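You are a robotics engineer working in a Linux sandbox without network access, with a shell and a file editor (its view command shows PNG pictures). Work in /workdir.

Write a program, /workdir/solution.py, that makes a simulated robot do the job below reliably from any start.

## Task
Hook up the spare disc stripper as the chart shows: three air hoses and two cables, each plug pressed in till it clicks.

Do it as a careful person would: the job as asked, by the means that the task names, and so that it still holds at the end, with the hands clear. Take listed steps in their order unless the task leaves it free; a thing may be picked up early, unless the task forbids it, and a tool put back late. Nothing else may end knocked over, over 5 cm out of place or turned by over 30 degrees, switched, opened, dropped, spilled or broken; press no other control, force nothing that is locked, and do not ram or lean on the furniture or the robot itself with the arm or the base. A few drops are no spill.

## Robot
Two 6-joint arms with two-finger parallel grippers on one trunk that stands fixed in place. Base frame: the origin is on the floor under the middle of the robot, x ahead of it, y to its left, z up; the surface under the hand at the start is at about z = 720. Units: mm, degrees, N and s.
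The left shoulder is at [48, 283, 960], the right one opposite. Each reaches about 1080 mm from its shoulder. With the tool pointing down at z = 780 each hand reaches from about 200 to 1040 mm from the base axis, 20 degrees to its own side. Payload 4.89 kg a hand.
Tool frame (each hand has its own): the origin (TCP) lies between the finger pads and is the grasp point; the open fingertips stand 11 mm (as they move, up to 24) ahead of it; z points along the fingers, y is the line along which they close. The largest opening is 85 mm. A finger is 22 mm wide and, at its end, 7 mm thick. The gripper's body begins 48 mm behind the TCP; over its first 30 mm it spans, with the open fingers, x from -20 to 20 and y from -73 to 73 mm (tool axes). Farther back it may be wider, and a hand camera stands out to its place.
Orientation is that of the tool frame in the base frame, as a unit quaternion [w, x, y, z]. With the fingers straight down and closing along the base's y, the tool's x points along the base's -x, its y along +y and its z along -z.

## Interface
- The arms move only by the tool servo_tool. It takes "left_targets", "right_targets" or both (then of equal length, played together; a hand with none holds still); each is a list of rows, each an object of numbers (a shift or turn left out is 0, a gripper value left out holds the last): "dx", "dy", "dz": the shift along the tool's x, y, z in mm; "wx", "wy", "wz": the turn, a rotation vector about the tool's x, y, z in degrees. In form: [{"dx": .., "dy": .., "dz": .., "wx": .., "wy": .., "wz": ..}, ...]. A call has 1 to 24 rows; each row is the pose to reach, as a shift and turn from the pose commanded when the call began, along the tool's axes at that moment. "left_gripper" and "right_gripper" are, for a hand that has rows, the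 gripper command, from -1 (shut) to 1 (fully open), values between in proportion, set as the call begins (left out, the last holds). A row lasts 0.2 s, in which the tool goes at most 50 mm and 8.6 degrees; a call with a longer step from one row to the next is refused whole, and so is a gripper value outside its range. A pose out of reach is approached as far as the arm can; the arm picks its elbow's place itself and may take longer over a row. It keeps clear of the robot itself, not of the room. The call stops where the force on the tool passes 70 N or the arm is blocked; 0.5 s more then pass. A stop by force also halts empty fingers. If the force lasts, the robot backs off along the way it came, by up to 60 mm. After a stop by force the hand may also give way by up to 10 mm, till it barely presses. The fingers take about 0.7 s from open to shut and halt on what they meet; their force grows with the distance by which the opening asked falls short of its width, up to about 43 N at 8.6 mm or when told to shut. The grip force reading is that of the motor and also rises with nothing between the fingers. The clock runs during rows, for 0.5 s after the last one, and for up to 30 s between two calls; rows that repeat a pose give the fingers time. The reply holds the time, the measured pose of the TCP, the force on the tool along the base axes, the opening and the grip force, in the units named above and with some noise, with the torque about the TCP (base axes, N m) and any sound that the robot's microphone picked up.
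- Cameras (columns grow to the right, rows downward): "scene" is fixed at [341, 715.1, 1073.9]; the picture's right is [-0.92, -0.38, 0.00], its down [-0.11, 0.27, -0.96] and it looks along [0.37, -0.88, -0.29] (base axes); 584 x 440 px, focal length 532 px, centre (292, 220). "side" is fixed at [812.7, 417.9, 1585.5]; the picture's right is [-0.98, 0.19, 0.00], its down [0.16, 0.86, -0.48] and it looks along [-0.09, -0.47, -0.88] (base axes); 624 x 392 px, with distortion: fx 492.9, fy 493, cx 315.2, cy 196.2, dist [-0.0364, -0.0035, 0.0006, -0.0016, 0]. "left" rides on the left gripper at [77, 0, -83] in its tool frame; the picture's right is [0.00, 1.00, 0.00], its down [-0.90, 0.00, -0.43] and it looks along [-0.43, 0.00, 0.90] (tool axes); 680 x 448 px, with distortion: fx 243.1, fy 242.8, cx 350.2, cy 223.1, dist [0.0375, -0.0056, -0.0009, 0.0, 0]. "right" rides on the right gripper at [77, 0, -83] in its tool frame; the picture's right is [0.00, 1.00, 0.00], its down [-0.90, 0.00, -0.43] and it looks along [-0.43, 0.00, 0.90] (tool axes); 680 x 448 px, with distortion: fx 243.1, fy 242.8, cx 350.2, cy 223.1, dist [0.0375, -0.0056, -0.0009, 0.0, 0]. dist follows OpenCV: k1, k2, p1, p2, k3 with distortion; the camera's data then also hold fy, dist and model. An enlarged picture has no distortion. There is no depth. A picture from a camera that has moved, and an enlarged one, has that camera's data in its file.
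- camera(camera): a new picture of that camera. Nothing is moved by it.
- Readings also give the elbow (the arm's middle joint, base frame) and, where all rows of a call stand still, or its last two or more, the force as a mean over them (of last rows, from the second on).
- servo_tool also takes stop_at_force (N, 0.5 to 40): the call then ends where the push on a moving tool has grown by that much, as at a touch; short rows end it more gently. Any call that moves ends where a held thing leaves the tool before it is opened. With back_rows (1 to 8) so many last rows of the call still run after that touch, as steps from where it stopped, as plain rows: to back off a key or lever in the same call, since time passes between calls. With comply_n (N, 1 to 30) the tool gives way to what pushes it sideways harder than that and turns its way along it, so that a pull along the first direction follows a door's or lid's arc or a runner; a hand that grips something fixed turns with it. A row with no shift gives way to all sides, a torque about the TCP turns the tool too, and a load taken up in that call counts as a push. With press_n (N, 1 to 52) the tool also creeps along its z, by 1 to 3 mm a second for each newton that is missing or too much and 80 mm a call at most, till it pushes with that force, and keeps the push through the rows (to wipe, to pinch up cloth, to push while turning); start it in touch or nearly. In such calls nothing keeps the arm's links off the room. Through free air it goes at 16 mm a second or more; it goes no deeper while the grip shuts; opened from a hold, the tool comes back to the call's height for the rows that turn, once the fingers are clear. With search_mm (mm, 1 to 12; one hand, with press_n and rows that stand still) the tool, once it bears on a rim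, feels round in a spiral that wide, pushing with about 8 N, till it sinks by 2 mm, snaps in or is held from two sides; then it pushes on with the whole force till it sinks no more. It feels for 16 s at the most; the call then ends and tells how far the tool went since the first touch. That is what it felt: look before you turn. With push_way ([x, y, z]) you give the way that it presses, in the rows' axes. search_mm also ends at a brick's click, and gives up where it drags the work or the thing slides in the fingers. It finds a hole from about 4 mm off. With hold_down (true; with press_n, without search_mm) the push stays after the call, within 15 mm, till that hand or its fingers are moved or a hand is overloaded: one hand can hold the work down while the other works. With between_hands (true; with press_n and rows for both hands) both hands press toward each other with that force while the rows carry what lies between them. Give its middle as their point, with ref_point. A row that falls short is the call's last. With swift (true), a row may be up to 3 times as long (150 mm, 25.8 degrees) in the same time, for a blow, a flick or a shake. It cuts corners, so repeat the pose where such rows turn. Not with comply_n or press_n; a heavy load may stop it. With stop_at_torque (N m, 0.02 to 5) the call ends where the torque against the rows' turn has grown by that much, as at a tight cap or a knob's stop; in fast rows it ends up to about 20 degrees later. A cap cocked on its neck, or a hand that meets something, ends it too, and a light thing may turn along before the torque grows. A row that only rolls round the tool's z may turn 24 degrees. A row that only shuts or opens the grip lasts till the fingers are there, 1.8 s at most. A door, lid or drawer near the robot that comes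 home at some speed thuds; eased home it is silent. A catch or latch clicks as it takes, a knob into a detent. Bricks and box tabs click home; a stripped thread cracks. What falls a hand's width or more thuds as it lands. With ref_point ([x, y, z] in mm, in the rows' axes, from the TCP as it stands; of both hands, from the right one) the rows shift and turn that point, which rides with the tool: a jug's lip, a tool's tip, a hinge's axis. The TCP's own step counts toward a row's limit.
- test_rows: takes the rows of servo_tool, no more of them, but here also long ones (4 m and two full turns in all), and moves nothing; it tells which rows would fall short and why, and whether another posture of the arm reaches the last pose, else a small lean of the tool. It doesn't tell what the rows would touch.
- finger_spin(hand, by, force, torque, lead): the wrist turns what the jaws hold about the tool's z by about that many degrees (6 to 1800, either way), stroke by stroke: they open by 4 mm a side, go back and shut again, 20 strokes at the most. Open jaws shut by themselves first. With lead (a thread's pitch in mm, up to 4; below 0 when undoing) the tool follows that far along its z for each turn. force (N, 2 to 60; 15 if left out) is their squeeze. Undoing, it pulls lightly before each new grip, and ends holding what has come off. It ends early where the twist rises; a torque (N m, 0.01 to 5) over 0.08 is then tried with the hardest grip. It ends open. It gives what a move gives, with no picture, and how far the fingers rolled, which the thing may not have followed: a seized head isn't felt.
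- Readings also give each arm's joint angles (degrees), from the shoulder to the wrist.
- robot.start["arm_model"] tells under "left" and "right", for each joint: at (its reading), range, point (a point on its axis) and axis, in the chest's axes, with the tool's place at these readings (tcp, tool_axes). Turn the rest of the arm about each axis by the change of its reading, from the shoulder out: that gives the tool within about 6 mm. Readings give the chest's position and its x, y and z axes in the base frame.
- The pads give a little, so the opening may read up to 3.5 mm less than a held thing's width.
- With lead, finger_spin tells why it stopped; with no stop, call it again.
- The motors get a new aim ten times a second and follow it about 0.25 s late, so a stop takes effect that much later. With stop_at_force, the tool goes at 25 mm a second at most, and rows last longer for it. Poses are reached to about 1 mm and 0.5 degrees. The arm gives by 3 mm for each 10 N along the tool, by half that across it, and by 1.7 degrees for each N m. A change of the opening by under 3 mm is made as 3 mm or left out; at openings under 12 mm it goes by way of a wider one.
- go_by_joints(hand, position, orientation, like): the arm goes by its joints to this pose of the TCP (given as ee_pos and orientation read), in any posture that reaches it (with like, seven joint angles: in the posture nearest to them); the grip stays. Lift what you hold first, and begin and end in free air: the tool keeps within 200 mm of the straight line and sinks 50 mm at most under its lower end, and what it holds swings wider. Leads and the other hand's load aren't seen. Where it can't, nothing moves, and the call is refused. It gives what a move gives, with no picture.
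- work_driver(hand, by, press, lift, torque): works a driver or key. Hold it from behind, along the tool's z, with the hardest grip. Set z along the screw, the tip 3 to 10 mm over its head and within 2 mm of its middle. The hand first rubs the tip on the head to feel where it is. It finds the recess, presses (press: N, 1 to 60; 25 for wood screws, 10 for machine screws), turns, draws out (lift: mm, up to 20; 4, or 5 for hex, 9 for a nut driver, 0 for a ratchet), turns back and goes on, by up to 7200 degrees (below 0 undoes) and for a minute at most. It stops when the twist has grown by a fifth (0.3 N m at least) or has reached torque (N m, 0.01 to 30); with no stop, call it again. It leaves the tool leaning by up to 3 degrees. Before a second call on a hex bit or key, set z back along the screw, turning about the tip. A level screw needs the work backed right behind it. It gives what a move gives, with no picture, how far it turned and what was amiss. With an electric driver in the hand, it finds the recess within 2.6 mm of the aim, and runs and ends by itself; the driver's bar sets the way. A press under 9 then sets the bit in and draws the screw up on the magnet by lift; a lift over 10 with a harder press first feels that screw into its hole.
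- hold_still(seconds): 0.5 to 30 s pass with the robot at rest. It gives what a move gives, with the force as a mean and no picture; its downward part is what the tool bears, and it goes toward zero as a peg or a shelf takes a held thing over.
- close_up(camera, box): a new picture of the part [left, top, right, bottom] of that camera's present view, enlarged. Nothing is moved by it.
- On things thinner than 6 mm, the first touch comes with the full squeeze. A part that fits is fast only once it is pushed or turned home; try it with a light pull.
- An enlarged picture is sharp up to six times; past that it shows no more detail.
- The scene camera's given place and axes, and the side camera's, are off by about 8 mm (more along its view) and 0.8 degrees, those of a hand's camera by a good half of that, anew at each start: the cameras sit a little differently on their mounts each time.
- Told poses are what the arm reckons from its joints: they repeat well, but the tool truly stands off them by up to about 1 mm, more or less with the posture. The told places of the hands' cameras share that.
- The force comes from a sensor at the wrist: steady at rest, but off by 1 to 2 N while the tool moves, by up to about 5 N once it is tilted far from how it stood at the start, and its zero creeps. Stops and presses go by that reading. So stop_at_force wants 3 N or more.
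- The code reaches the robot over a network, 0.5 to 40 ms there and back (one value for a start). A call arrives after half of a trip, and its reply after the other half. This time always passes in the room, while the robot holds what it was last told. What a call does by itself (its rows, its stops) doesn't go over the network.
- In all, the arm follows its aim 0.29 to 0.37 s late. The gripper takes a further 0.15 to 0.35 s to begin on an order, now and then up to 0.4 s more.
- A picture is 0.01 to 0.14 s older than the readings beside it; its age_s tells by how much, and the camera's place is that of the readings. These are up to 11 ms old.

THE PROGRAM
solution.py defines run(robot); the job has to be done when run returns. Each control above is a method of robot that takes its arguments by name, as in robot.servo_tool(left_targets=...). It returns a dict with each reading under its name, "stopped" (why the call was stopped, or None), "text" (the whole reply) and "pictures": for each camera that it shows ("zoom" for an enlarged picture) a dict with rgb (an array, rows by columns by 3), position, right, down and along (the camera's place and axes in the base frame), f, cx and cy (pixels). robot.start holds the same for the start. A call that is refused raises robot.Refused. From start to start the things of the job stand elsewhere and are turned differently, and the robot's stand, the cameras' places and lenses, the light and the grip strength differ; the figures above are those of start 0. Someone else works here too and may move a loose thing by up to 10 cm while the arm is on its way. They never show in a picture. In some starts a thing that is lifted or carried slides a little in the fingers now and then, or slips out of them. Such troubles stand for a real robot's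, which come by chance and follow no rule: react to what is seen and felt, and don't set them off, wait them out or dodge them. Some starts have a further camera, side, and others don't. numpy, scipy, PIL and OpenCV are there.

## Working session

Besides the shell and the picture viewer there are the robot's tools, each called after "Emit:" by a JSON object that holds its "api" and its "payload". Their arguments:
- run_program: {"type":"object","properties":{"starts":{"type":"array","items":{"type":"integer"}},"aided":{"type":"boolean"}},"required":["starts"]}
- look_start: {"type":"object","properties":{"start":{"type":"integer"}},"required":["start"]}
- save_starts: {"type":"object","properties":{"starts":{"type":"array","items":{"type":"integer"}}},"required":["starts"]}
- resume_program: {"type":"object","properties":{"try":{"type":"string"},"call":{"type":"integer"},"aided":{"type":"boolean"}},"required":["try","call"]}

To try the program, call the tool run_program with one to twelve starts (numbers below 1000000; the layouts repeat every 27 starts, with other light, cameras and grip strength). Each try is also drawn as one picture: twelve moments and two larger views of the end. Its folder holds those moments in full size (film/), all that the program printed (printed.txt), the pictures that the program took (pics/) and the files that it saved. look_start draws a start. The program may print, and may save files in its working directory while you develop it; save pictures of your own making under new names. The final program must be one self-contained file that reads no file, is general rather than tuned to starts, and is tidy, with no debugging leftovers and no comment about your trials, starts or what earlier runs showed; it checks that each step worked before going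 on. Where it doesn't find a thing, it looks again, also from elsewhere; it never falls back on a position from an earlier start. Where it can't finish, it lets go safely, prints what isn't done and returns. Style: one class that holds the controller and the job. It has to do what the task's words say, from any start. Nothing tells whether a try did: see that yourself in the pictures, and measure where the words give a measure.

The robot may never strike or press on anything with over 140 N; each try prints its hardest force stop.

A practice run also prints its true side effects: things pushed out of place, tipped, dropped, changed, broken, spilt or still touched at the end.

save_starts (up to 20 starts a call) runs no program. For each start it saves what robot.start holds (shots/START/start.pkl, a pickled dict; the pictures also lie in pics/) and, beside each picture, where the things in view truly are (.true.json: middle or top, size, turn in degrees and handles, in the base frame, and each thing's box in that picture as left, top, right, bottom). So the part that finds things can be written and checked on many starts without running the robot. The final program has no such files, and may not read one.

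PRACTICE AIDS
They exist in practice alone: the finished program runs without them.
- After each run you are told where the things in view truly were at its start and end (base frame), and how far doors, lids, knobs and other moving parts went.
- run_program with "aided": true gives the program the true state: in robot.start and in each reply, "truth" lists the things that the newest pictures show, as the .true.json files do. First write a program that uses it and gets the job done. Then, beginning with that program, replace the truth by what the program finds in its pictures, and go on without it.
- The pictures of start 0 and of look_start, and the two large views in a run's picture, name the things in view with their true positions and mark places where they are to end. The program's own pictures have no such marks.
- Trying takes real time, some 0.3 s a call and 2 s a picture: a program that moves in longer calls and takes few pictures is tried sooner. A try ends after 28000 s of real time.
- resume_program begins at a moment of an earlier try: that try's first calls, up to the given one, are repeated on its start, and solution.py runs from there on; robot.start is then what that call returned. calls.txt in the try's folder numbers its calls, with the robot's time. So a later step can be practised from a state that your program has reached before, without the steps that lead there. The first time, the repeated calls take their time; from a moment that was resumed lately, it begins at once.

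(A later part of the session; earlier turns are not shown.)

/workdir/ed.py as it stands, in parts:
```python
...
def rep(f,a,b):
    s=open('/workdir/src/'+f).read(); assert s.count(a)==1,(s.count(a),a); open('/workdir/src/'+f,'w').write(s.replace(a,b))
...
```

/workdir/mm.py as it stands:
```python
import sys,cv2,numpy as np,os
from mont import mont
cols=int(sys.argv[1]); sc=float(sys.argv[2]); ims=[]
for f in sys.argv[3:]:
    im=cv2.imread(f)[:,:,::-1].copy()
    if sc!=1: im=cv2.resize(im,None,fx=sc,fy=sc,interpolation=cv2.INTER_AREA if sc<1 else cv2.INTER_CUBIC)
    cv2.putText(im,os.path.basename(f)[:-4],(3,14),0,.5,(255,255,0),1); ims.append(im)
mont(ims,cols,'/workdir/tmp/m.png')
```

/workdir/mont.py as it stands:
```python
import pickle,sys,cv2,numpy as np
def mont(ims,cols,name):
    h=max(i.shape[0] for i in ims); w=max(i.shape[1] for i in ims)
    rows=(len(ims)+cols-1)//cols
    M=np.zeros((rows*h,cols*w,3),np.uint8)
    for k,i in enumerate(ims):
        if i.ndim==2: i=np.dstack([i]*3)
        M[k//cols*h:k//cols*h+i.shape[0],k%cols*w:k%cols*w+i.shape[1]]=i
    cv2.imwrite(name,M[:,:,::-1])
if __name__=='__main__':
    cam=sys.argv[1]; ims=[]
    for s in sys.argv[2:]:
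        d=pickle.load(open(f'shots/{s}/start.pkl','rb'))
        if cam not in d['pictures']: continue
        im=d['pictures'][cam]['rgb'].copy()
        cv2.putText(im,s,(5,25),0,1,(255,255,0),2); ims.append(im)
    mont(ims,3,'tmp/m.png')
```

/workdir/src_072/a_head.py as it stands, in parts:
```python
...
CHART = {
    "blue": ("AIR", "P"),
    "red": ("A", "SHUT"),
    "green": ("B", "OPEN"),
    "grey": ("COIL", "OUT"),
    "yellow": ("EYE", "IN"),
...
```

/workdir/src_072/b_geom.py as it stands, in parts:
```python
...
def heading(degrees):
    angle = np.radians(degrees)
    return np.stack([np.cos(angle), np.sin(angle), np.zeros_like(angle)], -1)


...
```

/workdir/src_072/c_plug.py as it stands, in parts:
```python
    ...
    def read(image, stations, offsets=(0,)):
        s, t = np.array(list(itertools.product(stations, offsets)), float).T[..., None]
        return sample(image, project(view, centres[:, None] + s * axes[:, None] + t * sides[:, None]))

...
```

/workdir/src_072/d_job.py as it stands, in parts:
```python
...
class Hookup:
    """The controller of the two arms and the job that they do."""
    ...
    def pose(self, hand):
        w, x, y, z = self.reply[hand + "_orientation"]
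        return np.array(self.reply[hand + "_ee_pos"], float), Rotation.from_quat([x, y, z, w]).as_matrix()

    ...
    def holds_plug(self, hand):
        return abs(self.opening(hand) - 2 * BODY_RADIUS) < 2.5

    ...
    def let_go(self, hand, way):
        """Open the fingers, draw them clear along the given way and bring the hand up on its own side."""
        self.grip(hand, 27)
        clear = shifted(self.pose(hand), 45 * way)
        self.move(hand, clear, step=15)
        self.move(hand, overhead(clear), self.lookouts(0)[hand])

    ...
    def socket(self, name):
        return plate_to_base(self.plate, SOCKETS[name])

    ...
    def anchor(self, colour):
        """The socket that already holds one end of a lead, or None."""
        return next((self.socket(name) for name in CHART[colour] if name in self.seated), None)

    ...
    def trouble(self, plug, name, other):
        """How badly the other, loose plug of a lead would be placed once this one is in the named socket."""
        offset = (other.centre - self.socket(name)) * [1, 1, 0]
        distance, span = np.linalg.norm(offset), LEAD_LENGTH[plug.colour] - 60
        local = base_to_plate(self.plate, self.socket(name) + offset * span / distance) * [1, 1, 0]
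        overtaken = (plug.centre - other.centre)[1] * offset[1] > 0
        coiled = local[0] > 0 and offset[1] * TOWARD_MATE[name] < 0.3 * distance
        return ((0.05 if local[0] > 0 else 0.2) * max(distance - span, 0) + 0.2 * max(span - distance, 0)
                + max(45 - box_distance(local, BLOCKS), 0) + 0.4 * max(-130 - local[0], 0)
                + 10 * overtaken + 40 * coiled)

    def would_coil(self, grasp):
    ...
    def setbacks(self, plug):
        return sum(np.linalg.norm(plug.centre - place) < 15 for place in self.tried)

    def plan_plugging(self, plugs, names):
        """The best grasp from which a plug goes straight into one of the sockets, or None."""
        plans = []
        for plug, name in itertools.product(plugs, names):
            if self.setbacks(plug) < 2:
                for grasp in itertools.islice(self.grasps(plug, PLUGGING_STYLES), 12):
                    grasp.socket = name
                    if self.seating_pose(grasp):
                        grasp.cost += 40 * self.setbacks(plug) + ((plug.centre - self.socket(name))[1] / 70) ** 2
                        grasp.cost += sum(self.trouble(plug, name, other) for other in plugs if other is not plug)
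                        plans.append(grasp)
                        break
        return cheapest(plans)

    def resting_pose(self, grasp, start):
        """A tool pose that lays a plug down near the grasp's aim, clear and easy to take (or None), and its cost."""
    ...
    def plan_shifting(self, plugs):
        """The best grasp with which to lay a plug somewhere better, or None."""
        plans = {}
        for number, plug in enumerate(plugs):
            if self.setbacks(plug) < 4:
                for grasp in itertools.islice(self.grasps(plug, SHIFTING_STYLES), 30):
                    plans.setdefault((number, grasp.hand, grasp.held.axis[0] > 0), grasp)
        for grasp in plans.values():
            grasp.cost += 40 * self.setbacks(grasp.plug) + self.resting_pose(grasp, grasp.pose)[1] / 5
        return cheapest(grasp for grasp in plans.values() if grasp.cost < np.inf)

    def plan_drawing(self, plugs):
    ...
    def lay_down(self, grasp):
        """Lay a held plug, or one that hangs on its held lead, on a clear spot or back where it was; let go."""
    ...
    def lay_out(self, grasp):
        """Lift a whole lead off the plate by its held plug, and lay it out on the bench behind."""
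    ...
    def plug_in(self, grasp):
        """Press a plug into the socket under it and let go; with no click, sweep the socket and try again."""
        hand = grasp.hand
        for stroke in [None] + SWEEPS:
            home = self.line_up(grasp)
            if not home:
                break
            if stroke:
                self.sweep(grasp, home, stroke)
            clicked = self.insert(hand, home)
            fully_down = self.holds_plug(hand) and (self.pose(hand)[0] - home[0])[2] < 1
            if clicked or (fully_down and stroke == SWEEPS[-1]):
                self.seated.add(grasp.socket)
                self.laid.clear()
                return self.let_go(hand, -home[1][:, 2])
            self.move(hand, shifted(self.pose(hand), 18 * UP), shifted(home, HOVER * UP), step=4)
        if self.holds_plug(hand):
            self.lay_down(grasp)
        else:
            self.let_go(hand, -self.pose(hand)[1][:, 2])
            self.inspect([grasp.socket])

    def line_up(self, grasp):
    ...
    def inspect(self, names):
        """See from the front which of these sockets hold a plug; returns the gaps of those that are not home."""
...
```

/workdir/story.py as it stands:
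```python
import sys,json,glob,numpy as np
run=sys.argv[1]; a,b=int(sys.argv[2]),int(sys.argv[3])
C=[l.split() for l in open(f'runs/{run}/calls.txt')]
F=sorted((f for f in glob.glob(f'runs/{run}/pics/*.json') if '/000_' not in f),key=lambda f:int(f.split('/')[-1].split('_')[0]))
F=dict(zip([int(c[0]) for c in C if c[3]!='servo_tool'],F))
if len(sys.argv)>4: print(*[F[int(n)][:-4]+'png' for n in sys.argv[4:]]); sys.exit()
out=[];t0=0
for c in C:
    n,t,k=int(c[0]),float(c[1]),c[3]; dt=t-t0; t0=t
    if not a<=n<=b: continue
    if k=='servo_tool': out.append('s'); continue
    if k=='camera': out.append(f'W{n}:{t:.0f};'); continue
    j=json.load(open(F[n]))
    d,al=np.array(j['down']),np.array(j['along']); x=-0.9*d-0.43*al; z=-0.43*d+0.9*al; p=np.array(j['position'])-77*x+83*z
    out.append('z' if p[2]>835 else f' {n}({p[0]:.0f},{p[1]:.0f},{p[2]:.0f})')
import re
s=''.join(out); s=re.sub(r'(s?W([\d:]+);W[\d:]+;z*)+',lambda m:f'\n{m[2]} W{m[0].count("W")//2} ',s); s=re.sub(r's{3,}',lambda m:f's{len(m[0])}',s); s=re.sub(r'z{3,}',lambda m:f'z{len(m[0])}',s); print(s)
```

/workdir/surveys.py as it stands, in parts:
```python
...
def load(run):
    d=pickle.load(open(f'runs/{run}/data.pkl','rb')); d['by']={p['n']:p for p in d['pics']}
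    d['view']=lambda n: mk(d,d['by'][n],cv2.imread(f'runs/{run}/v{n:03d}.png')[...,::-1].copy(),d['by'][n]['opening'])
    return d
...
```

View /workdir/tmp/m.png

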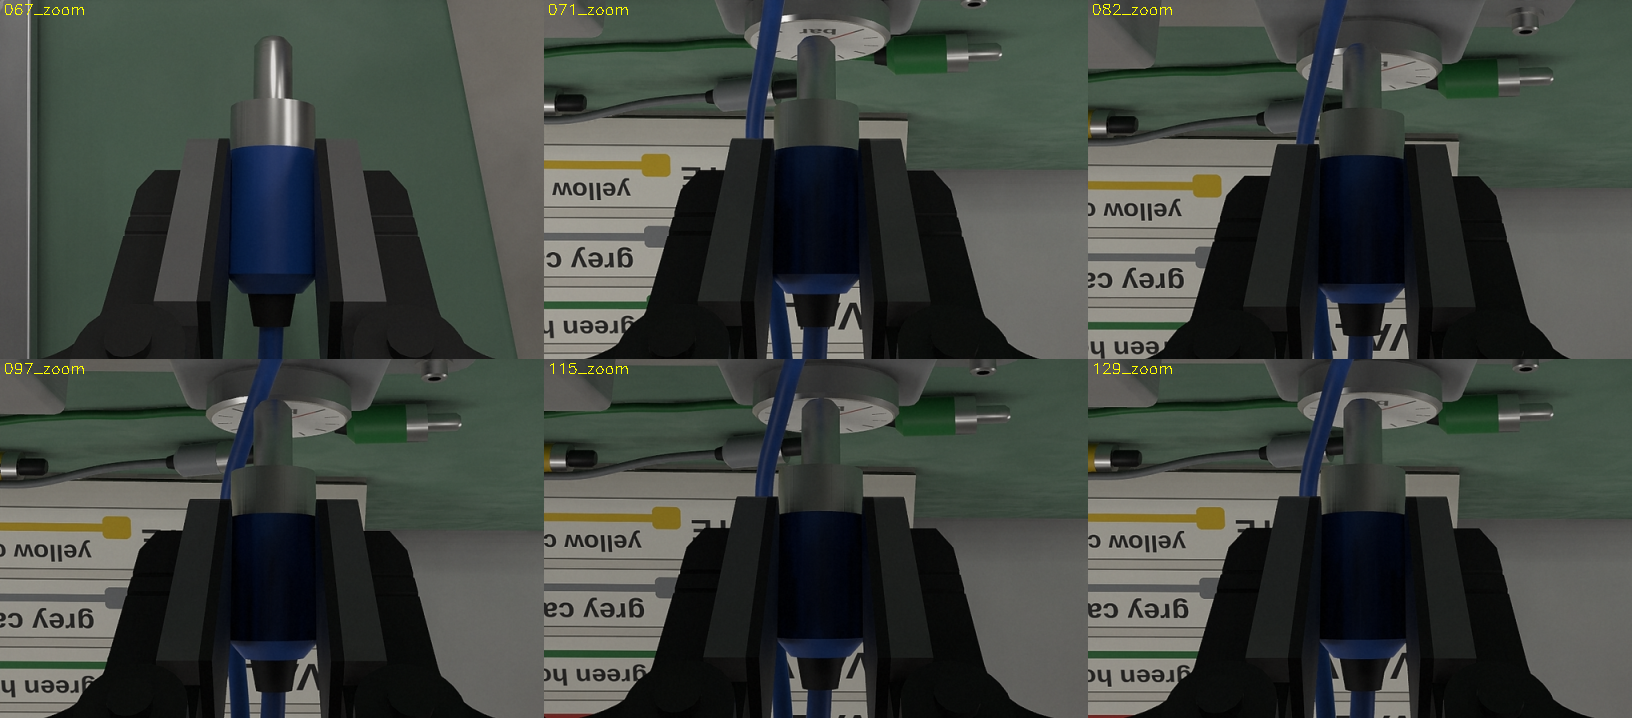

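```bash
cd /workdir && cat src/z_dev.py; sh lg.sh 050_start680794 200 | head -40; cat src/a_head.py
```

```text
# ======================================================== development wrapper
import pickle, time, traceback
np.set_printoptions(suppress=True, precision=1, linewidth=220)
_L = None; _J = None; _PICS = []; _T = {}
def log(*a):
    print(f"[{_J.reply['t']:.0f} c{_J.robot.n}]", *a, file=_L, flush=True)
def _pl(p):
    if not p: return str(p)
    return f"{p.centre} h{np.degrees(np.arctan2(p.axis[1], p.axis[0])):.0f} e{np.degrees(np.arcsin(p.axis[2])):.0f}" + ''.join(f" {k[0]}{getattr(p, k):.2f}" for k in ('support', 'likeness') if hasattr(p, k))
def _hd(h):
    return str(h) if not h else f"{h.centre} lean {np.degrees(np.arctan2(h.axis[0], h.axis[2])):.1f}{'' if getattr(h, 'alone', 1) else ' CAUGHT'}"
def _truth(col):
    return [(t['centre'], t['yaw'], t.get('tilt')) for t in _T.get('last', []) if t['name'].startswith(col) and t['name'].endswith('plug')]
class _Robot:
    def __init__(self, r): self.r = r; self.start = r.start; self.Refused = r.Refused; self.n = 0
    def __getattr__(self, k):
        def f(**a):
            out = getattr(self.r, k)(**a); self.n += 1
            print(self.n, k, {q: (len(v), np.round(list(v[-1].values()), 1).tolist()) if 'targets' in q else v for q, v in a.items()}, '\n', out['text'], file=_T['texts'], flush=True)
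            if out.get('truth'): _T['last'] = out['truth']
            if k == 'servo_tool' and (out['stopped'] or 'heard' in out['text'] or 'press_n' in a or 'out of reach' in out['text']):
                h = 'left' if 'left_targets' in a else 'right'
                log('    servo', h, {q: a[q] for q in ('stop_at_force', 'press_n') if q in a}, out[h + '_ee_pos'], out[h + '_wrist_force'], 'open', out[h + '_opening'], str(out['stopped'])[:90], [l for l in out['text'].split('\n') if 'heard' in l or 'search' in l or 'out of reach' in l])
            if k == 'servo_tool' and _FILM and max(np.linalg.norm(list(v[-1].values())) for q, v in a.items() if 'targets' in q) > 25 and _J.chart is not None:
                _snap()
            return out
        return f
_FILM = False
def _snap():
    S = _J.robot.start['pictures']; cam = 'side' if 'side' in S else 'scene'
    px = project(make_view(S[cam], np.zeros(6)), plate_to_base(_J.plate, [[x, y, z] for x in (-170, 230) for y in (-380, 330) for z in (0, 130)]))
    h, w = S[cam]['rgb'].shape[:2]; box = np.r_[np.maximum(px.min(0), 0), np.minimum(px.max(0), [w, h])].astype(int).tolist()
    n = _J.robot.n; im = _J.robot.close_up(camera=cam, box=box)['pictures']['zoom']['rgb']; cv2.imwrite(f'f{n:03d}.png', im[..., ::-1])
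def _wrap(owner, name, show):
    old = owner[name] if isinstance(owner, dict) else getattr(owner, name, None)
    if old is None: return
    def f(*a, **k):
        t = time.process_time(); out = old(*a, **k); s = show(out, *a)
        if s is not None: log(name, s, f"({time.process_time() - t:.1f}s)")
        return out
    if isinstance(owner, dict): owner[name] = f
    else: setattr(owner, name, f)
def _gr(g, *a):
    return str(g) if not g else f"{g.hand} {_pl(g.plug)} -> {g.socket} held {_hd(g.held)} wrist {g.to_wrist.round(2).tolist()} open {g.opening} cost {g.cost:.0f}"
def _view(v, s, hand, p):
    q = {k: x for k, x in p.items() if k != 'rgb'}
    cv2.imwrite(f'v{s.robot.n:03d}.png', p['rgb'][..., ::-1])
    q.update(hand=hand, tool=s.pose(hand), opening=s.opening(hand), n=s.robot.n, truth=_T.get('last'), seated=set(s.seated)); _PICS.append(q)
def _state(s):
    pickle.dump({k: v for k, v in vars(s).items() if k not in ('robot', 'reply', 'views')}, open(f'state_{s.robot.n}.pkl', 'wb'))
_wrap(Hookup, 'view', _view)
_wrap(Hookup, 'calibrate', lambda o, s: f"{o} {s.plate} {s.mounts}")
_wrap(globals(), 'find_chart', lambda o, *a: str(o))
_wrap(globals(), 'measure_plug', lambda o, v, g: '      ' + _pl(o))
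_wrap(Hookup, 'confirm', lambda o, s, g: f"  {_pl(g)} => {_pl(o)}")
_wrap(Hookup, 'find_plugs', lambda o, s, c, n: f"{c} {n} {[_pl(p) for p in o]} TRUE {_truth(c)}")
_wrap(Hookup, 'plan_drawing', lambda g, *a: g and _gr(g) + f' aim {g.aim.centre}')
_wrap(Hookup, 'plan_plugging', _gr); _wrap(Hookup, 'plan_shifting', _gr); _wrap(Hookup, 'plan_tugging', _gr)
_wrap(Hookup, 'grip', lambda o, s, h, w: f'{w} reads {s.opening(h)} force {s.reply[h + "_finger_force"]}' if 0 < w < 20 else None)
_wrap(Hookup, 'pick', lambda o, s, g: f"{o} open {s.opening(g.hand)}")
_wrap(Hookup, 'look_in_hand', lambda o, s, g: f"{o and _hd(g.held)} open {s.opening(g.hand)} " + (f"base {s.pose(g.hand)[0] + s.pose(g.hand)[1] @ g.held.centre} tilt {angle_between(s.pose(g.hand)[1] @ g.held.axis, -UP):.1f}" if o else '') + f" TRUE {_truth(g.plug.colour)}")
_wrap(Hookup, 'insert', lambda o, s, h, home, *a: f"{o} off {s.pose(h)[0] - home[0]}")
_wrap(Hookup, 'sweep', lambda o, s, g, home, k: f"{k}")
_wrap(Hookup, 'reseat', lambda o, s, *a: (_state(s), f"{a}")[1])
_wrap(globals(), 'measure_standing', lambda o, v, c, k: f'{c} {k} {o and round(o, 1)}')
_wrap(Hookup, 'tug', lambda o, s, g: (_state(s), 'done')[1])
_wrap(Hookup, 'unplug', lambda o, s, *a: f"{a} {bool(o)}"); _wrap(Hookup, 'lay_out', lambda o, s, g: (_state(s), 'done')[1])
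_wrap(Hookup, 'haul', lambda o, *a: None if o else 'FAILED')
_wrap(Hookup, 'carry', lambda o, *a: None if o else 'FAILED')
_wrap(Hookup, 'lay_down', lambda o, s, g: 'done')
_wrap(Hookup, 'resting_pose', lambda o, *a: f"      {o[0] and o[0][0]} cost {o[1]:.0f}")
_wrap(Hookup, 'inspect', lambda o, s, *a: f"{o} {sorted(s.seated)}")
_wrap(Hookup, 'handle', lambda o, s, g: (_state(s), f"seated {len(s.seated)} real {time.time() - _T['t0']:.0f}")[1])
def run(robot):
    global _L, _J
    _L = open('log.txt', 'w'); _T['t0'] = time.time()
    _J = Hookup(_Robot(robot)); _T['texts'] = open('texts.txt', 'w')
    exec(open('/workdir/dev.cfg').read(), globals())
    if robot.start['t'] > 1:
        cfg = eval(open('/workdir/resume.cfg').read())
        if isinstance(cfg, list):
            _t = lambda c: float(open('/workdir/runs/' + c['state'].split('/')[0] + '/calls.txt').read().split('\n')[c['call'] - 1].split()[1])
            cfg = min(cfg, key=lambda c: abs(_t(c) - robot.start['t']))
        st = pickle.load(open('/workdir/runs/' + cfg['state'], 'rb')); vars(_J).update(st); _J.robot.n = cfg['call']
        _J.robot.start = pickle.load(open(f"/workdir/shots/{cfg['start']}/start.pkl", 'rb')) if 'start' in cfg else robot.start
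        Hookup.calibrate = lambda s: True
        if cfg.get('code'): Hookup.run = lambda s: exec(cfg['code'], dict(globals(), self=s))
    try:
        _J.run()
    except Exception:
        log(traceback.format_exc()); print('CRASH', traceback.format_exc()[-300:])
    pickle.dump(dict(pics=_PICS, **{k: v for k, v in vars(_J).items() if k not in ('robot', 'reply', 'views')}), open('data.pkl', 'wb'))
    log('END', sorted(set(SOCKETS) - _J.seated), 'real', round(time.time() - _T['t0']))
[22 c18] find_chart [955.4 37.6 720.1 -1.5] 
[22 c18] reseat ({},) 
[28 c24] find_plugs blue 2 ['[601.6 56.4 727.9] h89 e0' '[ 597.9 -284.7 727.9] h-87 e0'] TRUE [([602 57 728] -1 90) ([598 -284 728] -177 90)] 
[28 c24] plan_plugging None 
[28 c24] resting_pose [560.4 46.1 750. ] cost 40 
[28 c24] resting_pose [560.4 46.1 750. ] cost 40 
[28 c24] resting_pose [560.4 46.1 750. ] cost 40 
[28 c24] resting_pose [560.4 46.1 750. ] cost 40 
[28 c24] resting_pose [ 557.6 -279. 748. ] cost 37 
[28 c24] resting_pose [ 557.6 -279. 748. ] cost 37 
[28 c24] resting_pose [ 557.6 -279. 748. ] cost 37 
[28 c24] resting_pose [ 557.6 -279. 748. ] cost 37 
[28 c24] plan_shifting right [ 597.9 -284.7 727.9] h-87 e0 -> None held [11.6 0. 19.5] lean 90 wrist [-0.09 -0 1] open 22 cost 19 
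[48 c32] pick True open 15.1 
[48 c33] look_in_hand [11. 0.1 20.4] lean 89 open 15.1 base [ 593.9 -284.6 771.1] tilt 89.5 TRUE [([607 52 728] 1 90) ([594 -285 772] -176 90)] 
[48 c33] resting_pose [ 557.9 -279.3 748.7] cost 37 
[62 c38] lay_down done 
[65 c44] find_plugs blue 2 ['[606.4 47.6 727.9] h89 e0' '[ 557.9 -291.5 727.9] h-95 e0'] TRUE [([607 48 728] -1 90) ([558 -291 728] -11 90)] 
[65 c44] plan_plugging right [ 557.9 -291.5 727.9] h-95 e0 -> AIR held [ 1.7 0. 27.5] lean 45 wrist [0 0 1] open 22 cost 69 
[81 c52] pick True open 15.6 
[81 c53] look_in_hand [ 1. 0.3 27.6] lean 46 open 15.6 base [ 557.3 -290.9 772.7] tilt 91 TRUE [([606 42 728] -4 90) ([558 -291 773] 61 90)] 
[89 c56] look_in_hand [ 1.8 -0.1 27.7] lean 46.7 open 15.6 base [675. 198.8 787.6] tilt 0.8 TRUE [([508 231 728] -100 90) ([675 199 788] -180 0)] 
[102 c63] insert False off [ 0.4 -0.2 3.3] 
[104 c65] look_in_hand [ 1.7 -0.4 27.2] lean 47.9 open 15.6 base [674.8 198. 785.2] tilt 1.6 TRUE [([508 230 728] -99 90) ([675 199 786] -179 1)] 
[111 c68] sweep (-22 28) 
[115 c71] servo right {'press_n': 9} [655.9 200.7 781.5] [0.2 -0.4 3.5] open 15.6 stopped in row 3 : it sank and bears again or is held from two sides; the com []
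[135 c77] insert False off [-0.9 0.7 3.2] 
[138 c79] look_in_hand [ 1. -0.1 27.1] lean 46.7 open 15.6 base [675. 197.9 785.5] tilt 0.5 TRUE [([510 231 728] -102 90) ([675 198 786] -180 1)] 
[147 c82] sweep (16 -45) 
[159 c89] insert False off [ 0.8 -0.4 4.2] 
[161 c90] resting_pose [ 564.6 -344. 747.5] cost 89 
[197 c96] lay_down done 
[200 c102] find_plugs blue 2 ['[588.6 -24.9 727.9] h90 e0' '[ 566.9 -360.9 727.9] h-75 e0'] TRUE [([589 -25 728] -1 90) ([567 -361 728] -165 90)] 
[200 c102] plan_plugging right [ 566.9 -360.9 727.9] h-75 e0 -> P held [ 1.7 0. 27.5] lean 45 wrist [0 0 1] open 22 cost 66 
[216 c110] pick True open 15.1 
[216 c111] look_in_hand [ 0.9 -0.1 28.1] lean 46.1 open 15.1 base [ 567.3 -359.9 772.3] tilt 91 TRUE [([597 -32 728] -89 90) ([568 -360 773] -161 89)] 
[225 c114] look_in_hand [ 2.5 -0.4 27.7] lean 48.6 open 15.1 base [695.8 122.8 794.2] tilt 2.5 TRUE [([510 88 728] -86 90) ([697 124 795] 163 2)] 
[238 c121] insert False off [-1.2 -0.7 3.3] 
[240 c123] look_in_hand [ 1.5 -0.2 28.2] lean 46.3 open 15.1 base [697.8 122.7 792.4] tilt 1.9 TRUE [([510 88 728] -85 90) ([698 123 793] 163 3)] 
[249 c126] sweep (-22 28) 
"""Hook up the spare disc stripper: three air hoses and two cables, ten plugs in all.

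The hand cameras find the plate and are calibrated on its sockets. Each plug is found where it
lies, taken with the hand leaning by 45 degrees, stood upright, measured in the fingers and pressed
into its socket till it clicks. A plug that cannot be taken that way is first laid somewhere better,
if need be by its lead. At the end every plug is looked at, and one that is not home is done again.
Units are mm, degrees and N; places are in the base frame unless they are called local (plate frame).
"""
import functools
import itertools
from types import SimpleNamespace as Record

import cv2
import numpy as np
from scipy import ndimage
from scipy.optimize import least_squares
from scipy.spatial.transform import Rotation

# The chart: each lead with its two sockets.
CHART = {
    "blue": ("AIR", "P"),
    "red": ("A", "SHUT"),
    "green": ("B", "OPEN"),
    "grey": ("COIL", "OUT"),
    "yellow": ("EYE", "IN"),
}
COLOUR_OF = {name: colour for colour, names in CHART.items() for name in names}
CABLES = ("grey", "yellow")
LEAD_LENGTH = {"blue": 290, "red": 320, "green": 320, "grey": 340, "yellow": 260}

# The plate in its own frame: y runs along the row of sockets, x to the back, z up from the bench.
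SOCKETS = {
    "AIR": (-22, 200, 28), "P": (0, 124, 34), "A": (0, 82, 34), "B": (0, 40, 34),
    "COIL": (0, -4, 34), "SHUT": (0, -82, 36), "OPEN": (0, -128, 36),
    "OUT": (0, -202, 32), "IN": (0, -248, 32), "EYE": (0, -315, 61),
}
ROW_MIDDLE, END_SOCKETS = -50, ("AIR", "EYE")
TOWARD_MATE = {a: np.sign(SOCKETS[b][1] - SOCKETS[a][1]) for pair in CHART.values() for a, b in (pair, pair[::-1])}
# Solid parts as (x from, x to, y from, y to, top).
PLATE = (-83, 67, -361, 262, 4)
BLOCKS = [
    (-52, 42, 179, 221, 28), (-3, 33, 182, 218, 41), (-39, 21, -29, 147, 34),
    (-38, 21, -151, -59, 36), (21, 58, -142, -68, 34), (57, 62, -144, -66, 44),
    (-38, 20, -271, -179, 32), (-38, 20, -336, -293, 61),
]
CRAMPED = [PLATE, (67, 92, -172, -38, 4)]  # the plate, and the strip behind the stripper's back wall
PAINTED_BLOCKS = {"blue": BLOCKS[4:5], "yellow": BLOCKS[6:7]}
FITTINGS = [
    (-65, 52, 188, 213, 11), (-50, 33, 48, 72, 11), (-50, -38, -117, -93, 11),
    (-50, 33, -238, -213, 11), (-50, 33, -330, -305, 11),
    (-77, -65, 243, 255, 10), (49, 61, 243, 255, 10),
    (-77, -65, -355, -343, 10), (49, 61, -355, -343, 10),
]

CHART_HALF_WIDTH = 210
CHART_SLOPE = np.array([0.574, 0.0, 0.819])

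# A plug's radius along its axis, from the lead's end to the collar; its pin runs on to PIN_TIP.
PLUG_PROFILE = [(-27, 2.9), (-22.01, 3.9), (-22, 5.0), (-19, 7.8), (1, 7.8), (1.01, 7.5), (9, 7.5)]
PIN_TIP, PIN_LENGTH, BODY_MIDDLE, BODY_RADIUS = 22.0, 13.0, -9.0, 7.9
SEATED_HEIGHT = PIN_TIP - PIN_LENGTH
GRIP_STATION, PAD_TIP, PAD_HALF_WIDTH = -11.5, 24.0, 11.0

# Ways to take a plug or its lead, as (cost, lean, depth, camera side), and the rolls about its axis.
PLUGGING_STYLES = [(abs(lean - 45) / 2 + 8 * (6.5 - depth), lean, depth, 1)
                   for lean in (45, 53, 37) for depth in (6.5, 5.5, 4.5)]
SHIFTING_STYLES = [(abs(lean - 90) / 6 + 5 * (6.5 - depth), lean, depth, side)
                   for lean in range(45, 136, 15) for depth in (6.5, 4.5, 2.5) for side in (1, -1)]
TUGGING_STYLES = [(abs(lean - 90) / 4 + 12 - depth, lean, depth, side)
                  for lean in (90, 65, 115) for depth in (12, 0.8) for side in (1, -1)]
ROLLS = (0, -5, 5, -12, 12, -25, 25, -45, 45, -70, 70, -100, 100, -135, 135)

FRONT_LOOKOUT, BACK_LOOKOUT, FURTHER_LOOKOUTS = (-50, 170), (160, 170), [(60, 120), (70, 350), (-130, 250)]
INSPECTION_LOOKOUTS = [(-70, 150, 140, 0, -45), (-50, 210, 190, -20, -25), (-70, 130, 120, 0, -50)]
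LAYING_HALF_WIDTH = 480  # how far to the side a plug may be laid down
HOVER = 32  # how far over its seat a plug is lined up
HOME_GAP = 0.8  # a plug that stands farther out than this is not quite home
# Strokes of the pin across a socket, from and to (x, y) along the plate's axes.
SWEEPS = [((-22, 0), (28, 0)), ((16, 0), (-45, 0)), ((0, 16), (0, -30)), ((0, -16), (0, 30))]
SNAG_FORCE = 8  # a lead that pulls harder than this has caught on something
UPWARD_GIVE, SIDEWAYS_GIVE = 0.48, 0.3  # mm for each N on the leaning hand

HANDS = ("left", "right")
SIDE = {"left": 1, "right": -1}
ARM_BASE = np.array([60.0, 420.0, 960.0])
BENCH_Z = 720.0
UP = np.array([0.0, 0.0, 1.0])
FINGERS_DOWN = np.diag([-1.0, 1.0, -1.0])
STAND_STILL = [{"dz": 0}] * 3
```

```bash
cd /workdir && cat t32.py; python3 t32.py | cut -c1-230 | tail -150
```

```text
import glob,re,pickle,numpy as np
rows=[]
for f in sorted(glob.glob('runs/*/log.txt')):
    if int(f[5:8])<14: continue
    L=open(f).read().split('\n')
    m=[re.search(r'calibrate True \[(.*?)\]',l) for l in L]; m=[x for x in m if x]
    if not m: continue
    plate=np.array(m[0].group(1).split(),float)
    steps=[];fails={};cur=None
    for l in L:
        m=re.search(r'plan_plugging (\w+) \[(.*?)\] h(-?\d+).* -> (\w+) ',l)
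        if m: cur=(m.group(4),m.group(1),np.array(m.group(2).split(),float)[:2]-plate[:2],int(m.group(3)))
        m=re.search(r'insert (\w+) off \[(.*?)\]',l)
        if m and cur:
            if m.group(1)=='True' and cur[0] in('AIR','P') and len(steps)<2: steps.append(cur)
            if m.group(1)=='False' and cur[0] in ('AIR','P','A'): fails[cur[0]]=fails.get(cur[0],0)+1
    if len(steps)==2: rows.append((steps[0][0],steps[0][3]>0,f[5:-8],' '.join(f"{s}:{h[0]} {p.round().astype(int)} h{a}" for s,h,p,a in steps),fails or ''))
for r in sorted(rows,key=lambda r:r[:3]): print(*r[2:], 'L',int(r[2].split('start')[1])%27)
016_start6 AIR:r [-116 -280] h-90 P:l [-189  142] h-169  L 6
028_start35 AIR:r [-131 -346] h-85 P:l [-188  206] h162  L 8
039_start989890 AIR:r [-139 -290] h-97 P:l [-189  245] h173  L 16
017_start11 AIR:l [-113  190] h83 P:r [-137   -3] h-140  L 11
017_start15 AIR:l [-134  158] h92 P:l [-110  -32] h-115  L 15
017_start17 AIR:l [-125  180] h94 P:l [-111  -34] h-114  L 17
017_start18 AIR:l [-121  118] h87 P:l [-192    5] h-145  L 18
017_start21 AIR:l [-123   76] h87 P:r [-120  -56] h-115 {'AIR': 1, 'P': 1} L 21
017_start22 AIR:l [-120   53] h91 P:l [-186  360] h165  L 22
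017_start24 AIR:l [-112  186] h85 P:r [-143  -47] h-125  L 24
017_start25 AIR:l [-110  148] h87 P:l [-118  -45] h-121 {'P': 1} L 25
017_start26 AIR:l [-116  152] h87 P:r [-113  -58] h-111  L 26
017_start5 AIR:l [-148  161] h95 P:r [-138  -52] h-122  L 5
017_start7 AIR:l [-106  123] h92 P:r [-124  -58] h-116  L 7
048_start428232 AIR:l [-112  187] h92 P:l [223 117] h-43  L 12
049_start428232 AIR:l [-112  187] h92 P:l [138  56] h-65  L 12
016_start8 P:r [-110  -72] h-92 AIR:l [-136  351] h124  L 8
027_start27 P:r [-118  -86] h-93 AIR:l [-188  289] h142  L 0
027_start36 P:r [-117 -201] h-94 AIR:l [-189  240] h164  L 9
039_start344421 P:r [-116 -201] h-94 AIR:l [-180  113] h-160 {'P': 1} L 9
039_start986310 P:r [-118  -86] h-93 AIR:l [-161  330] h135  L 0
048_start344421 P:r [-116 -201] h-94 AIR:l [ 11 311] h98  L 9
049_start344421 P:r [-116 -201] h-94 AIR:l [-114  282] h101  L 9
050_start344421 P:r [-116 -201] h-94 AIR:l [-197  169] h-177  L 9
050_start680794 P:r [-131 -360] h-75 AIR:l [-188   81] h-174 {'AIR': 3, 'P': 1} L 16
067_start789813 P:r [-117 -201] h-94 AIR:l [-112  321] h121  L 9
016_start10 P:l [-105  162] h91 AIR:l [-138  -65] h-136  L 10
016_start11 P:l [-113  190] h83 AIR:r [-153 -103] h-133 {'A': 1} L 11
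016_start3 P:l [-149  239] h99 AIR:l [-192  -31] h-166  L 3
016_start4 P:l [-117  198] h92 AIR:r [-176  -82] h-139  L 4
016_start5 P:l [-148  161] h95 AIR:r [-119 -131] h-114  L 5
016_start7 P:l [-106  123] h92 AIR:l [-136  -25] h-129  L 7
027_start29 P:l [-114  133] h90 AIR:l [-117  273] h120  L 2
027_start31 P:l [-117  199] h92 AIR:l [-117  273] h118  L 4
027_start33 P:l [-119   60] h91 AIR:r [-188  -44] h-158  L 6
027_start40 P:l [-134  211] h92 AIR:r [-199  -25] h-163  L 13
027_start41 P:l [-121  158] h92 AIR:r [-174  -60] h-155  L 14
027_start46 P:l [-145  103] h96 AIR:l [-192  -32] h-162  L 19
027_start47 P:l [-110  114] h85 AIR:r [-150 -103] h-132 {'A': 1} L 20
027_start48 P:l [-123   76] h87 AIR:l [-121  272] h114  L 21
027_start49 P:l [-120   53] h90 AIR:l [-116  274] h120  L 22
027_start50 P:l [-134  149] h95 AIR:l [-151  252] h-140  L 23
028_start28 P:l [-117  172] h88 AIR:r [-168  -65] h-143  L 1
028_start30 P:l [-150  239] h99 AIR:r [-181  -63] h-130  L 3
028_start32 P:l [-148  161] h95 AIR:l [-116  271] h116  L 5
028_start34 P:l [-106  123] h92 AIR:l [-120  271] h120  L 7
028_start37 P:l [-105  161] h91 AIR:l [-162  -92] h-135  L 10
028_start38 P:l [-113  189] h82 AIR:l [-117  272] h118  L 11
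028_start39 P:l [-112  187] h92 AIR:l [-156  -82] h-139 {'A': 1} L 12
028_start42 P:l [-135  157] h92 AIR:r [-188  -59] h-146 {'A': 2} L 15
028_start43 P:l [-124   51] h84 AIR:l [-115  273] h121  L 16
028_start44 P:l [-124  180] h94 AIR:r [-188  -62] h-145  L 17
028_start45 P:l [-122  117] h88 AIR:l [-114  274] h125  L 18
039_start206286 P:l [-119   60] h90 AIR:l [-194  202] h156  L 6
039_start260109 P:l [-121  118] h87 AIR:r [-128 -124] h-118 {'A': 1} L 18
039_start351838 P:l [-117  172] h88 AIR:r [-191  -18] h-170  L 1
039_start423509 P:l [-120  158] h92 AIR:l [-128  285] h129  L 14
039_start428232 P:l [-112  187] h92 AIR:l [-183  -73] h-143 {'A': 2} L 12
039_start449876 P:l [-114  134] h90 AIR:l [-84 311] h110  L 2
039_start519944 P:l [-147  161] h95 AIR:l [-119  285] h115  L 5
039_start579386 P:l [-110  114] h86 AIR:l [-121  270] h114  L 20
039_start845377 P:l [-106  123] h92 AIR:l [-119  273] h119  L 7
048_start260109 P:l [-121  117] h87 AIR:l [205 -20] h-59  L 18
049_start260109 P:l [-121  117] h88 AIR:l [ 68 349] h80  L 18
049_start449876 P:l [-114  133] h90 AIR:l [242 133] h-43  L 2
049_start519944 P:l [-147  161] h95 AIR:l [199  33] h-86  L 5
049_start845377 P:l [-106  123] h92 AIR:l [152 251] h46  L 7
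050_start12114 P:l [-122  118] h87 AIR:r [-188  -60] h-147  L 18
050_start226894 P:l [-134  211] h92 AIR:l [-115  285] h115  L 13
050_start236708 P:l [-115  153] h87 AIR:r [-197  -36] h-156  L 26
050_start285103 P:l [-105  162] h91 AIR:l [-191  256] h-157  L 10
050_start423509 P:l [-120  158] h92 AIR:l [-114  273] h121  L 14
050_start428232 P:l [-112  187] h92 AIR:r [-131 -106] h-111 {'A': 7} L 12
050_start5856 P:l [-113  185] h86 AIR:r [-106 -129] h-114  L 24
050_start691796 P:l [-114  134] h90 AIR:r [-188  -57] h-147  L 2
067_start129982 P:l [-117  199] h92 AIR:l [-117  297] h116  L 4
067_start248250 P:l [-112  187] h92 AIR:l [146 213] h35 {'A': 1} L 12
067_start296166 P:l [-150  238] h99 AIR:l [-41 307] h101  L 3
067_start297287 P:l [-125  180] h94 AIR:l [-200  -20] h-167  L 17
067_start354623 P:l [-148  161] h95 AIR:l [159 190] h31  L 5
067_start365047 P:l [-106  124] h92 AIR:l [-78 332] h95  L 7
067_start373327 P:l [-110  148] h87 AIR:l [-119  296] h117 {'P': 1} L 25
067_start383973 P:l [-119   60] h91 AIR:l [-114  318] h121  L 6
067_start514608 P:l [-135  157] h92 AIR:l [142 211] h65  L 15
067_start557706 P:l [-123   76] h87 AIR:l [-116  319] h123  L 21
067_start956827 P:l [-118  172] h88 AIR:l [-123  296] h116  L 1
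```

```bash
cd /workdir && python3 mm.py 3 1 runs/072_start772000/film/03_106s.png runs/072_start772000/film/04_155s.png runs/072_start772000/film/05_223s.png; cp tmp/m.png tmp/m1.png; python3 mm.py 2 1 $(python3 story.py 072_start772000 0 0 126 127)
```

```text
(no output)
```

View /workdir/tmp/m1.png

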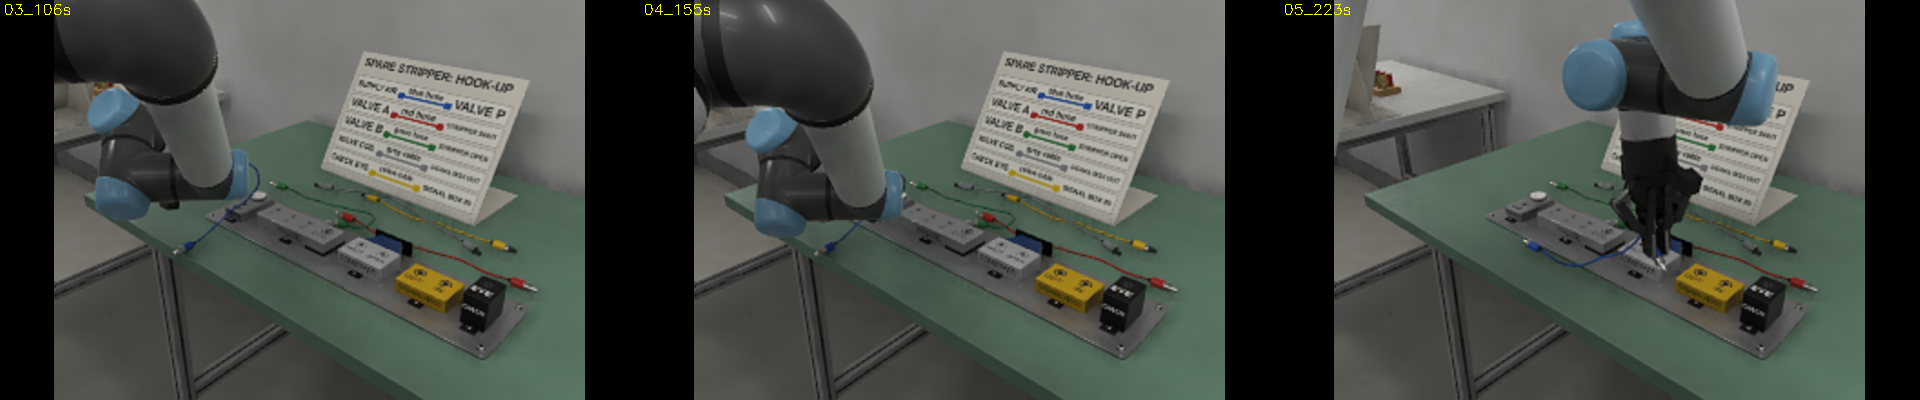

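View /workdir/tmp/m.png

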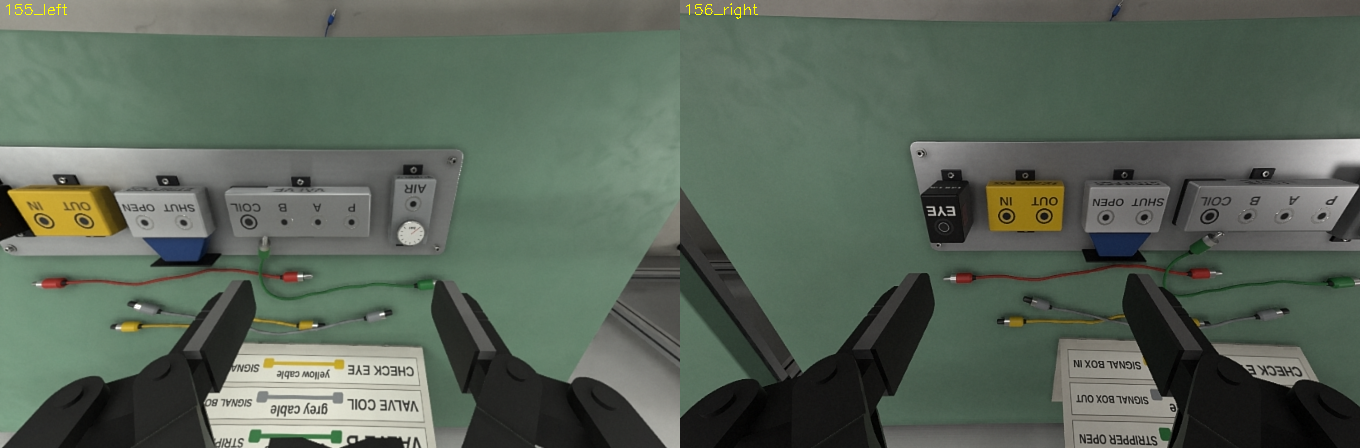

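```bash
cd /workdir && ls shots | tr '\n' ' '; python3 - <<'E'
import json,glob
f=glob.glob('/workdir/shots/16/**/*.true.json',recursive=True); print(f)
for t in json.load(open(f[0]))[:30] if isinstance(json.load(open(f[0])),list) else [json.load(open(f[0]))]: print(str(t)[:260])
E
cat ed.py; cat build.sh; cat lg.sh; cat h2.sh
```

```text
0 1 10 11 12 13 14 15 16 17 18 19 2 20 21 22 23 236708 24 25 26 27 28 296166 3 344421 39 393693 4 428232 47 5 54 6 63800 674226 680794 691796 7 767585 8 9 ['/workdir/shots/16/pics/000_side.true.json', '/workdir/shots/16/pics/000_scene.true.json', '/workdir/shots/16/pics/000_right.true.json', '/workdir/shots/16/pics/000_left.true.json']
{'time_s': 0.0, 'things': [{'name': 'blue hose', 'centre': [597.0, -113.0, 723.0], 'corners': [[597.0, -258.0, 728.0], [597.0, -258.0, 728.0], [602.0, 31.0, 728.0], [602.0, 31.0, 728.0]], 'top_z': 728.0, 'box': [275, 243, 395, 311]}, {'name': 'blue hose plug',
import re
def rep(f,a,b):
    s=open('/workdir/src/'+f).read(); assert s.count(a)==1,(s.count(a),a); open('/workdir/src/'+f,'w').write(s.replace(a,b))
def setdef(f,name,new):
    """Replace a function or method by new text."""
    s=open('/workdir/src/'+f).read()
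    m=re.search(r'^( *)def %s\('%name,s,re.M); ind=m.group(1)
    e=re.compile(r'\n\n+(?=%s\S)'%(' {0,%d}'%len(ind))+r'|\Z').search(s,m.end())
    open('/workdir/src/'+f,'w').write(s[:m.start()]+new.strip('\n')+s[e.start():] if new else s[:m.start()]+s[e.end():])
cd /workdir
cat src/a_head.py src/b_geom.py src/c_plug.py src/d_job.py > lib.py
if [ "$1" = final ]; then cp lib.py solution.py; else cat lib.py src/z_dev.py > solution.py; fi
python3 -c "import solution"
python3 chk.py
cut -c1-${2:-215} runs/$1/log.txt | grep -v "measure_plug\|^  \|confirm\|handle seated\|calibrate" | sed -e "s/(right hand)\|(left hand)//; s/: the force on the tool changed by as much as was asked; the c\?//; s/{'stop_at_force': \([0-9]*\)}/F\1/; s/ None \[\]//; s/([0-9.]*s)$//; s/\.0\b//g; s/, / /g; s/  */ /g"
python3 hic.py "$@" | grep -v "plan_plugging None\|haul FAILED" | sed 's/ -> None//; s/ held \[[^]]*\]//; s/ wrist \[[^]]*\]//; s/TRUE.*//; s/{.stop_at_force.: /F/; s/ open 22 cost/ cost/; s/ 727.9//g; s/(\(left\|right\) hand)//; s/\.[0-9]\b//g; s/ e-\?0\b//g' | uniq | cut -c1-115
```

```bash
cd /workdir && cat > t33.py <<'E'
# first blue sighting and first plan, per layout (latest dev run of each)
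import glob,re,numpy as np
best={}
for f in sorted(glob.glob('runs/*/log.txt')):
    T=open(f).read()
    m=re.search(r'calibrate True \[(.*?)\]',T)
    p=re.search(r"find_plugs blue 2 \['\[(.*?)\] h(-?\d+).*?'\[(.*?)\] h(-?\d+)",T)
    if not m or not p: continue
    best[int(f.split('start')[1].split('/')[0])%27]=(f[5:-8],np.array(m.group(1).split(),float),[(np.array(p.group(i).split(),float),int(p.group(i+1))) for i in (1,3)])
if __name__=='__main__':
    import pickle,types
    from lib import *
    st=pickle.load(open('shots/16/start.pkl','rb'))
    Hookup.clutter=lambda s,p:np.zeros(p.shape[:-1])
    for L,(r,plate,P) in sorted(best.items()):
        J=Hookup(types.SimpleNamespace(start=st)); J.plate=plate
        plugs=[Record(colour='blue',centre=c,axis=heading(h)) for c,h in sorted(P,key=lambda p:-p[0][1])]
        g=J.plan_plugging(plugs,['AIR','P']); s=''
        if not g:
            g=J.plan_shifting(plugs); s=str((J.resting_pose(g,g.pose)[0][0]-plate[:3]).round())
        print(L,plate.round(),[((p.centre-plate[:3])[:2].round().astype(int).tolist()) for p in plugs],[bool(J.plan_plugging([p],['P'])) for p in plugs],'LR'[g.plug is plugs[1]],g.hand,g.socket,round(g.cost),s)
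E
python3 t33.py
```

```text
0 [698.  -1. 720.   0.] [[-100, 254], [-118, -86]] [False, True] R right P 26 
1 [697. -50. 720.   0.] [[-118, 172], [-129, -168]] [True, True] L left P 17 
2 [698.  50. 720.  -0.] [[-114, 134], [-117, -207]] [True, True] L left P 29 
3 [698.  49. 720.   0.] [[-150, 238], [-98, -98]] [True, False] L left P 2 
4 [698.  -0. 720.  -0.] [[-117, 199], [-106, -141]] [True, True] L left P 10 
5 [698.  50. 720.  -0.] [[-148, 161], [-117, -178]] [True, True] L left P 17 
6 [698. -50. 720.  -0.] [[-119, 60], [-116, -279]] [True, True] L left P 58 
7 [698.  50. 720.  -0.] [[-106, 124], [-95, -216]] [True, False] L left P 45 
8 [698.  50. 720.  -0.] [[-123, -3], [-131, -346]] [True, True] R right AIR 68 
9 [698. 100. 720.  -0.] [[-96, 138], [-117, -201]] [False, True] R right P 86 
10 [698. 149. 720.   0.] [[-105, 162], [-97, -178]] [True, False] L left P 26 
11 [698. -51. 720.  -0.] [[-113, 189], [-157, -147]] [True, True] L left P 16 
12 [698.  99. 720.  -0.] [[-112, 187], [-102, -153]] [True, False] L left P 15 
13 [699.  -0. 720.  -0.] [[-134, 211], [-126, -129]] [True, True] L left P 10 
14 [698.  50. 720.  -0.] [[-120, 158], [-108, -181]] [True, True] L left P 23 
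15 [699.  50. 720.  -0.] [[-135, 157], [-124, -182]] [True, True] L left P 18 
16 [698.  -1. 720.   0.] [[-96, 57], [-100, -284]] [False, False] R right None 18 [-128. -290.   28.]
17 [698.  50. 720.   0.] [[-125, 180], [-102, -159]] [True, True] L left P 17 
18 [698.  -0. 720.  -0.] [[-122, 118], [-136, -222]] [True, True] L left P 27 
19 [698.  50. 721.  -0.] [[-145, 103], [-110, -236]] [True, True] L left P 44 
20 [698. -51. 720.   0.] [[-110, 114], [-137, -225]] [True, True] L left P 28 
21 [698.  50. 720.  -0.] [[-123, 76], [-141, -263]] [True, True] L left P 40 
22 [698.  50. 720.  -0.] [[-120, 53], [-118, -287]] [True, True] L left P 59 
23 [698.   0. 720.  -0.] [[-134, 149], [-102, -190]] [True, True] L left P 31 
24 [697. -51. 720.   0.] [[-113, 185], [-142, -154]] [True, True] L left P 16 
25 [699.  50. 720.  -0.] [[-110, 148], [-126, -192]] [True, True] L left P 20 
26 [698. -50. 720.   0.] [[-115, 153], [-134, -187]] [True, True] L left P 21 
```

```bash
cd /workdir && python3 - <<'E'
from ed import *
rep('d_job.py',"+ 10 * overtaken + 40 * coiled)\n","""+ (10 if plug.centre[0] > self.plate[0] else 80) * overtaken + 40 * coiled)

    def way_cost(self, plug, name, plugs):
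        \"\"\"What it costs to bring one of a lead's loose plugs to the named socket.\"\"\"
        return (((plug.centre - self.socket(name))[1] / 70) ** 2
                + sum(self.trouble(plug, name, other) for other in plugs if other is not plug))
""")
rep('d_job.py',"""                        grasp.cost += 40 * self.setbacks(plug) + ((plug.centre - self.socket(name))[1] / 70) ** 2
                        grasp.cost += sum(self.trouble(plug, name, other) for other in plugs if other is not plug)
""","""                        grasp.cost += 40 * self.setbacks(plug) + self.way_cost(plug, name, plugs)
""")
rep('d_job.py',"""            grasp.cost += 40 * self.setbacks(grasp.plug) + self.resting_pose(grasp, grasp.pose)[1] / 5
""","""            grasp.cost += 40 * self.setbacks(grasp.plug) + self.resting_pose(grasp, grasp.pose)[1] / 5
            grasp.cost += min(self.way_cost(grasp.plug, name, plugs) for name in CHART[grasp.plug.colour]) / 2
""")
rep('d_job.py',"""        if self.holds_plug(hand):
            self.lay_down(grasp)
        else:
            self.let_go(hand, -self.pose(hand)[1][:, 2])
            self.inspect([grasp.socket])
""","""        if not self.holds_plug(hand):
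            self.let_go(hand, -self.pose(hand)[1][:, 2])
            self.inspect([grasp.socket])
        elif self.anchor(grasp.plug.colour) is None and grasp.plug.centre[0] < self.plate[0]:
            self.lay_out(grasp)  # in front, a loose and twisted lead could roll off the bench
        else:
            self.lay_down(grasp)
""")
E
sh build.sh && python3 t33.py | grep -v "L left P"; ls runs/050_start680794/*.pkl; cat resume.cfg; cat dev.cfg; sed -n 36,40p runs/050_start680794/calls.txt; sed -n 88,92p runs/050_start680794/calls.txt
```

```text
1491 lines
0 [698.  -1. 720.   0.] [[-100, 254], [-118, -86]] [False, True] R right P 26 
9 [698. 100. 720.  -0.] [[-96, 138], [-117, -201]] [False, True] R right P 86 
16 [698.  -1. 720.   0.] [[-96, 57], [-100, -284]] [False, False] L left None 59 [-128.   46.   30.]
runs/050_start680794/data.pkl
runs/050_start680794/state_135.pkl
runs/050_start680794/state_160.pkl
runs/050_start680794/state_174.pkl
runs/050_start680794/state_18.pkl
runs/050_start680794/state_213.pkl
runs/050_start680794/state_227.pkl
runs/050_start680794/state_253.pkl
runs/050_start680794/state_265.pkl
runs/050_start680794/state_277.pkl
runs/050_start680794/state_304.pkl
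runs/050_start680794/state_330.pkl
runs/050_start680794/state_352.pkl
runs/050_start680794/state_38.pkl
runs/050_start680794/state_382.pkl
runs/050_start680794/state_408.pkl
runs/050_start680794/state_436.pkl
runs/050_start680794/state_462.pkl
runs/050_start680794/state_96.pkl
[dict(state='067_start296166/state_449.pkl',call=449,start=296166)]
36 55.8 s servo_tool
37 57.2 s servo_tool
38 61.5 s servo_tool
39 65.0 s servo_tool
40 65.0 s camera
88 156.5 s servo_tool
89 158.6 s servo_tool
90 161.3 s servo_tool
91 177.7 s servo_tool
92 187.1 s servo_tool
```

```bash
cd /workdir && cat > dev.cfg <<'E'
_lu = Hookup.line_up
def _first_fails(s, g):
    first = not _T.get('lined'); _T['lined'] = True
    if first and (g.plug.centre[1] - s.plate[1] > 85 or g.plug.centre[1] - s.plate[1] < -70):
        log('FORCED FAILURE'); return None
    return _lu(s, g)
Hookup.line_up = _first_fails
E
```

```text
(no output)
```

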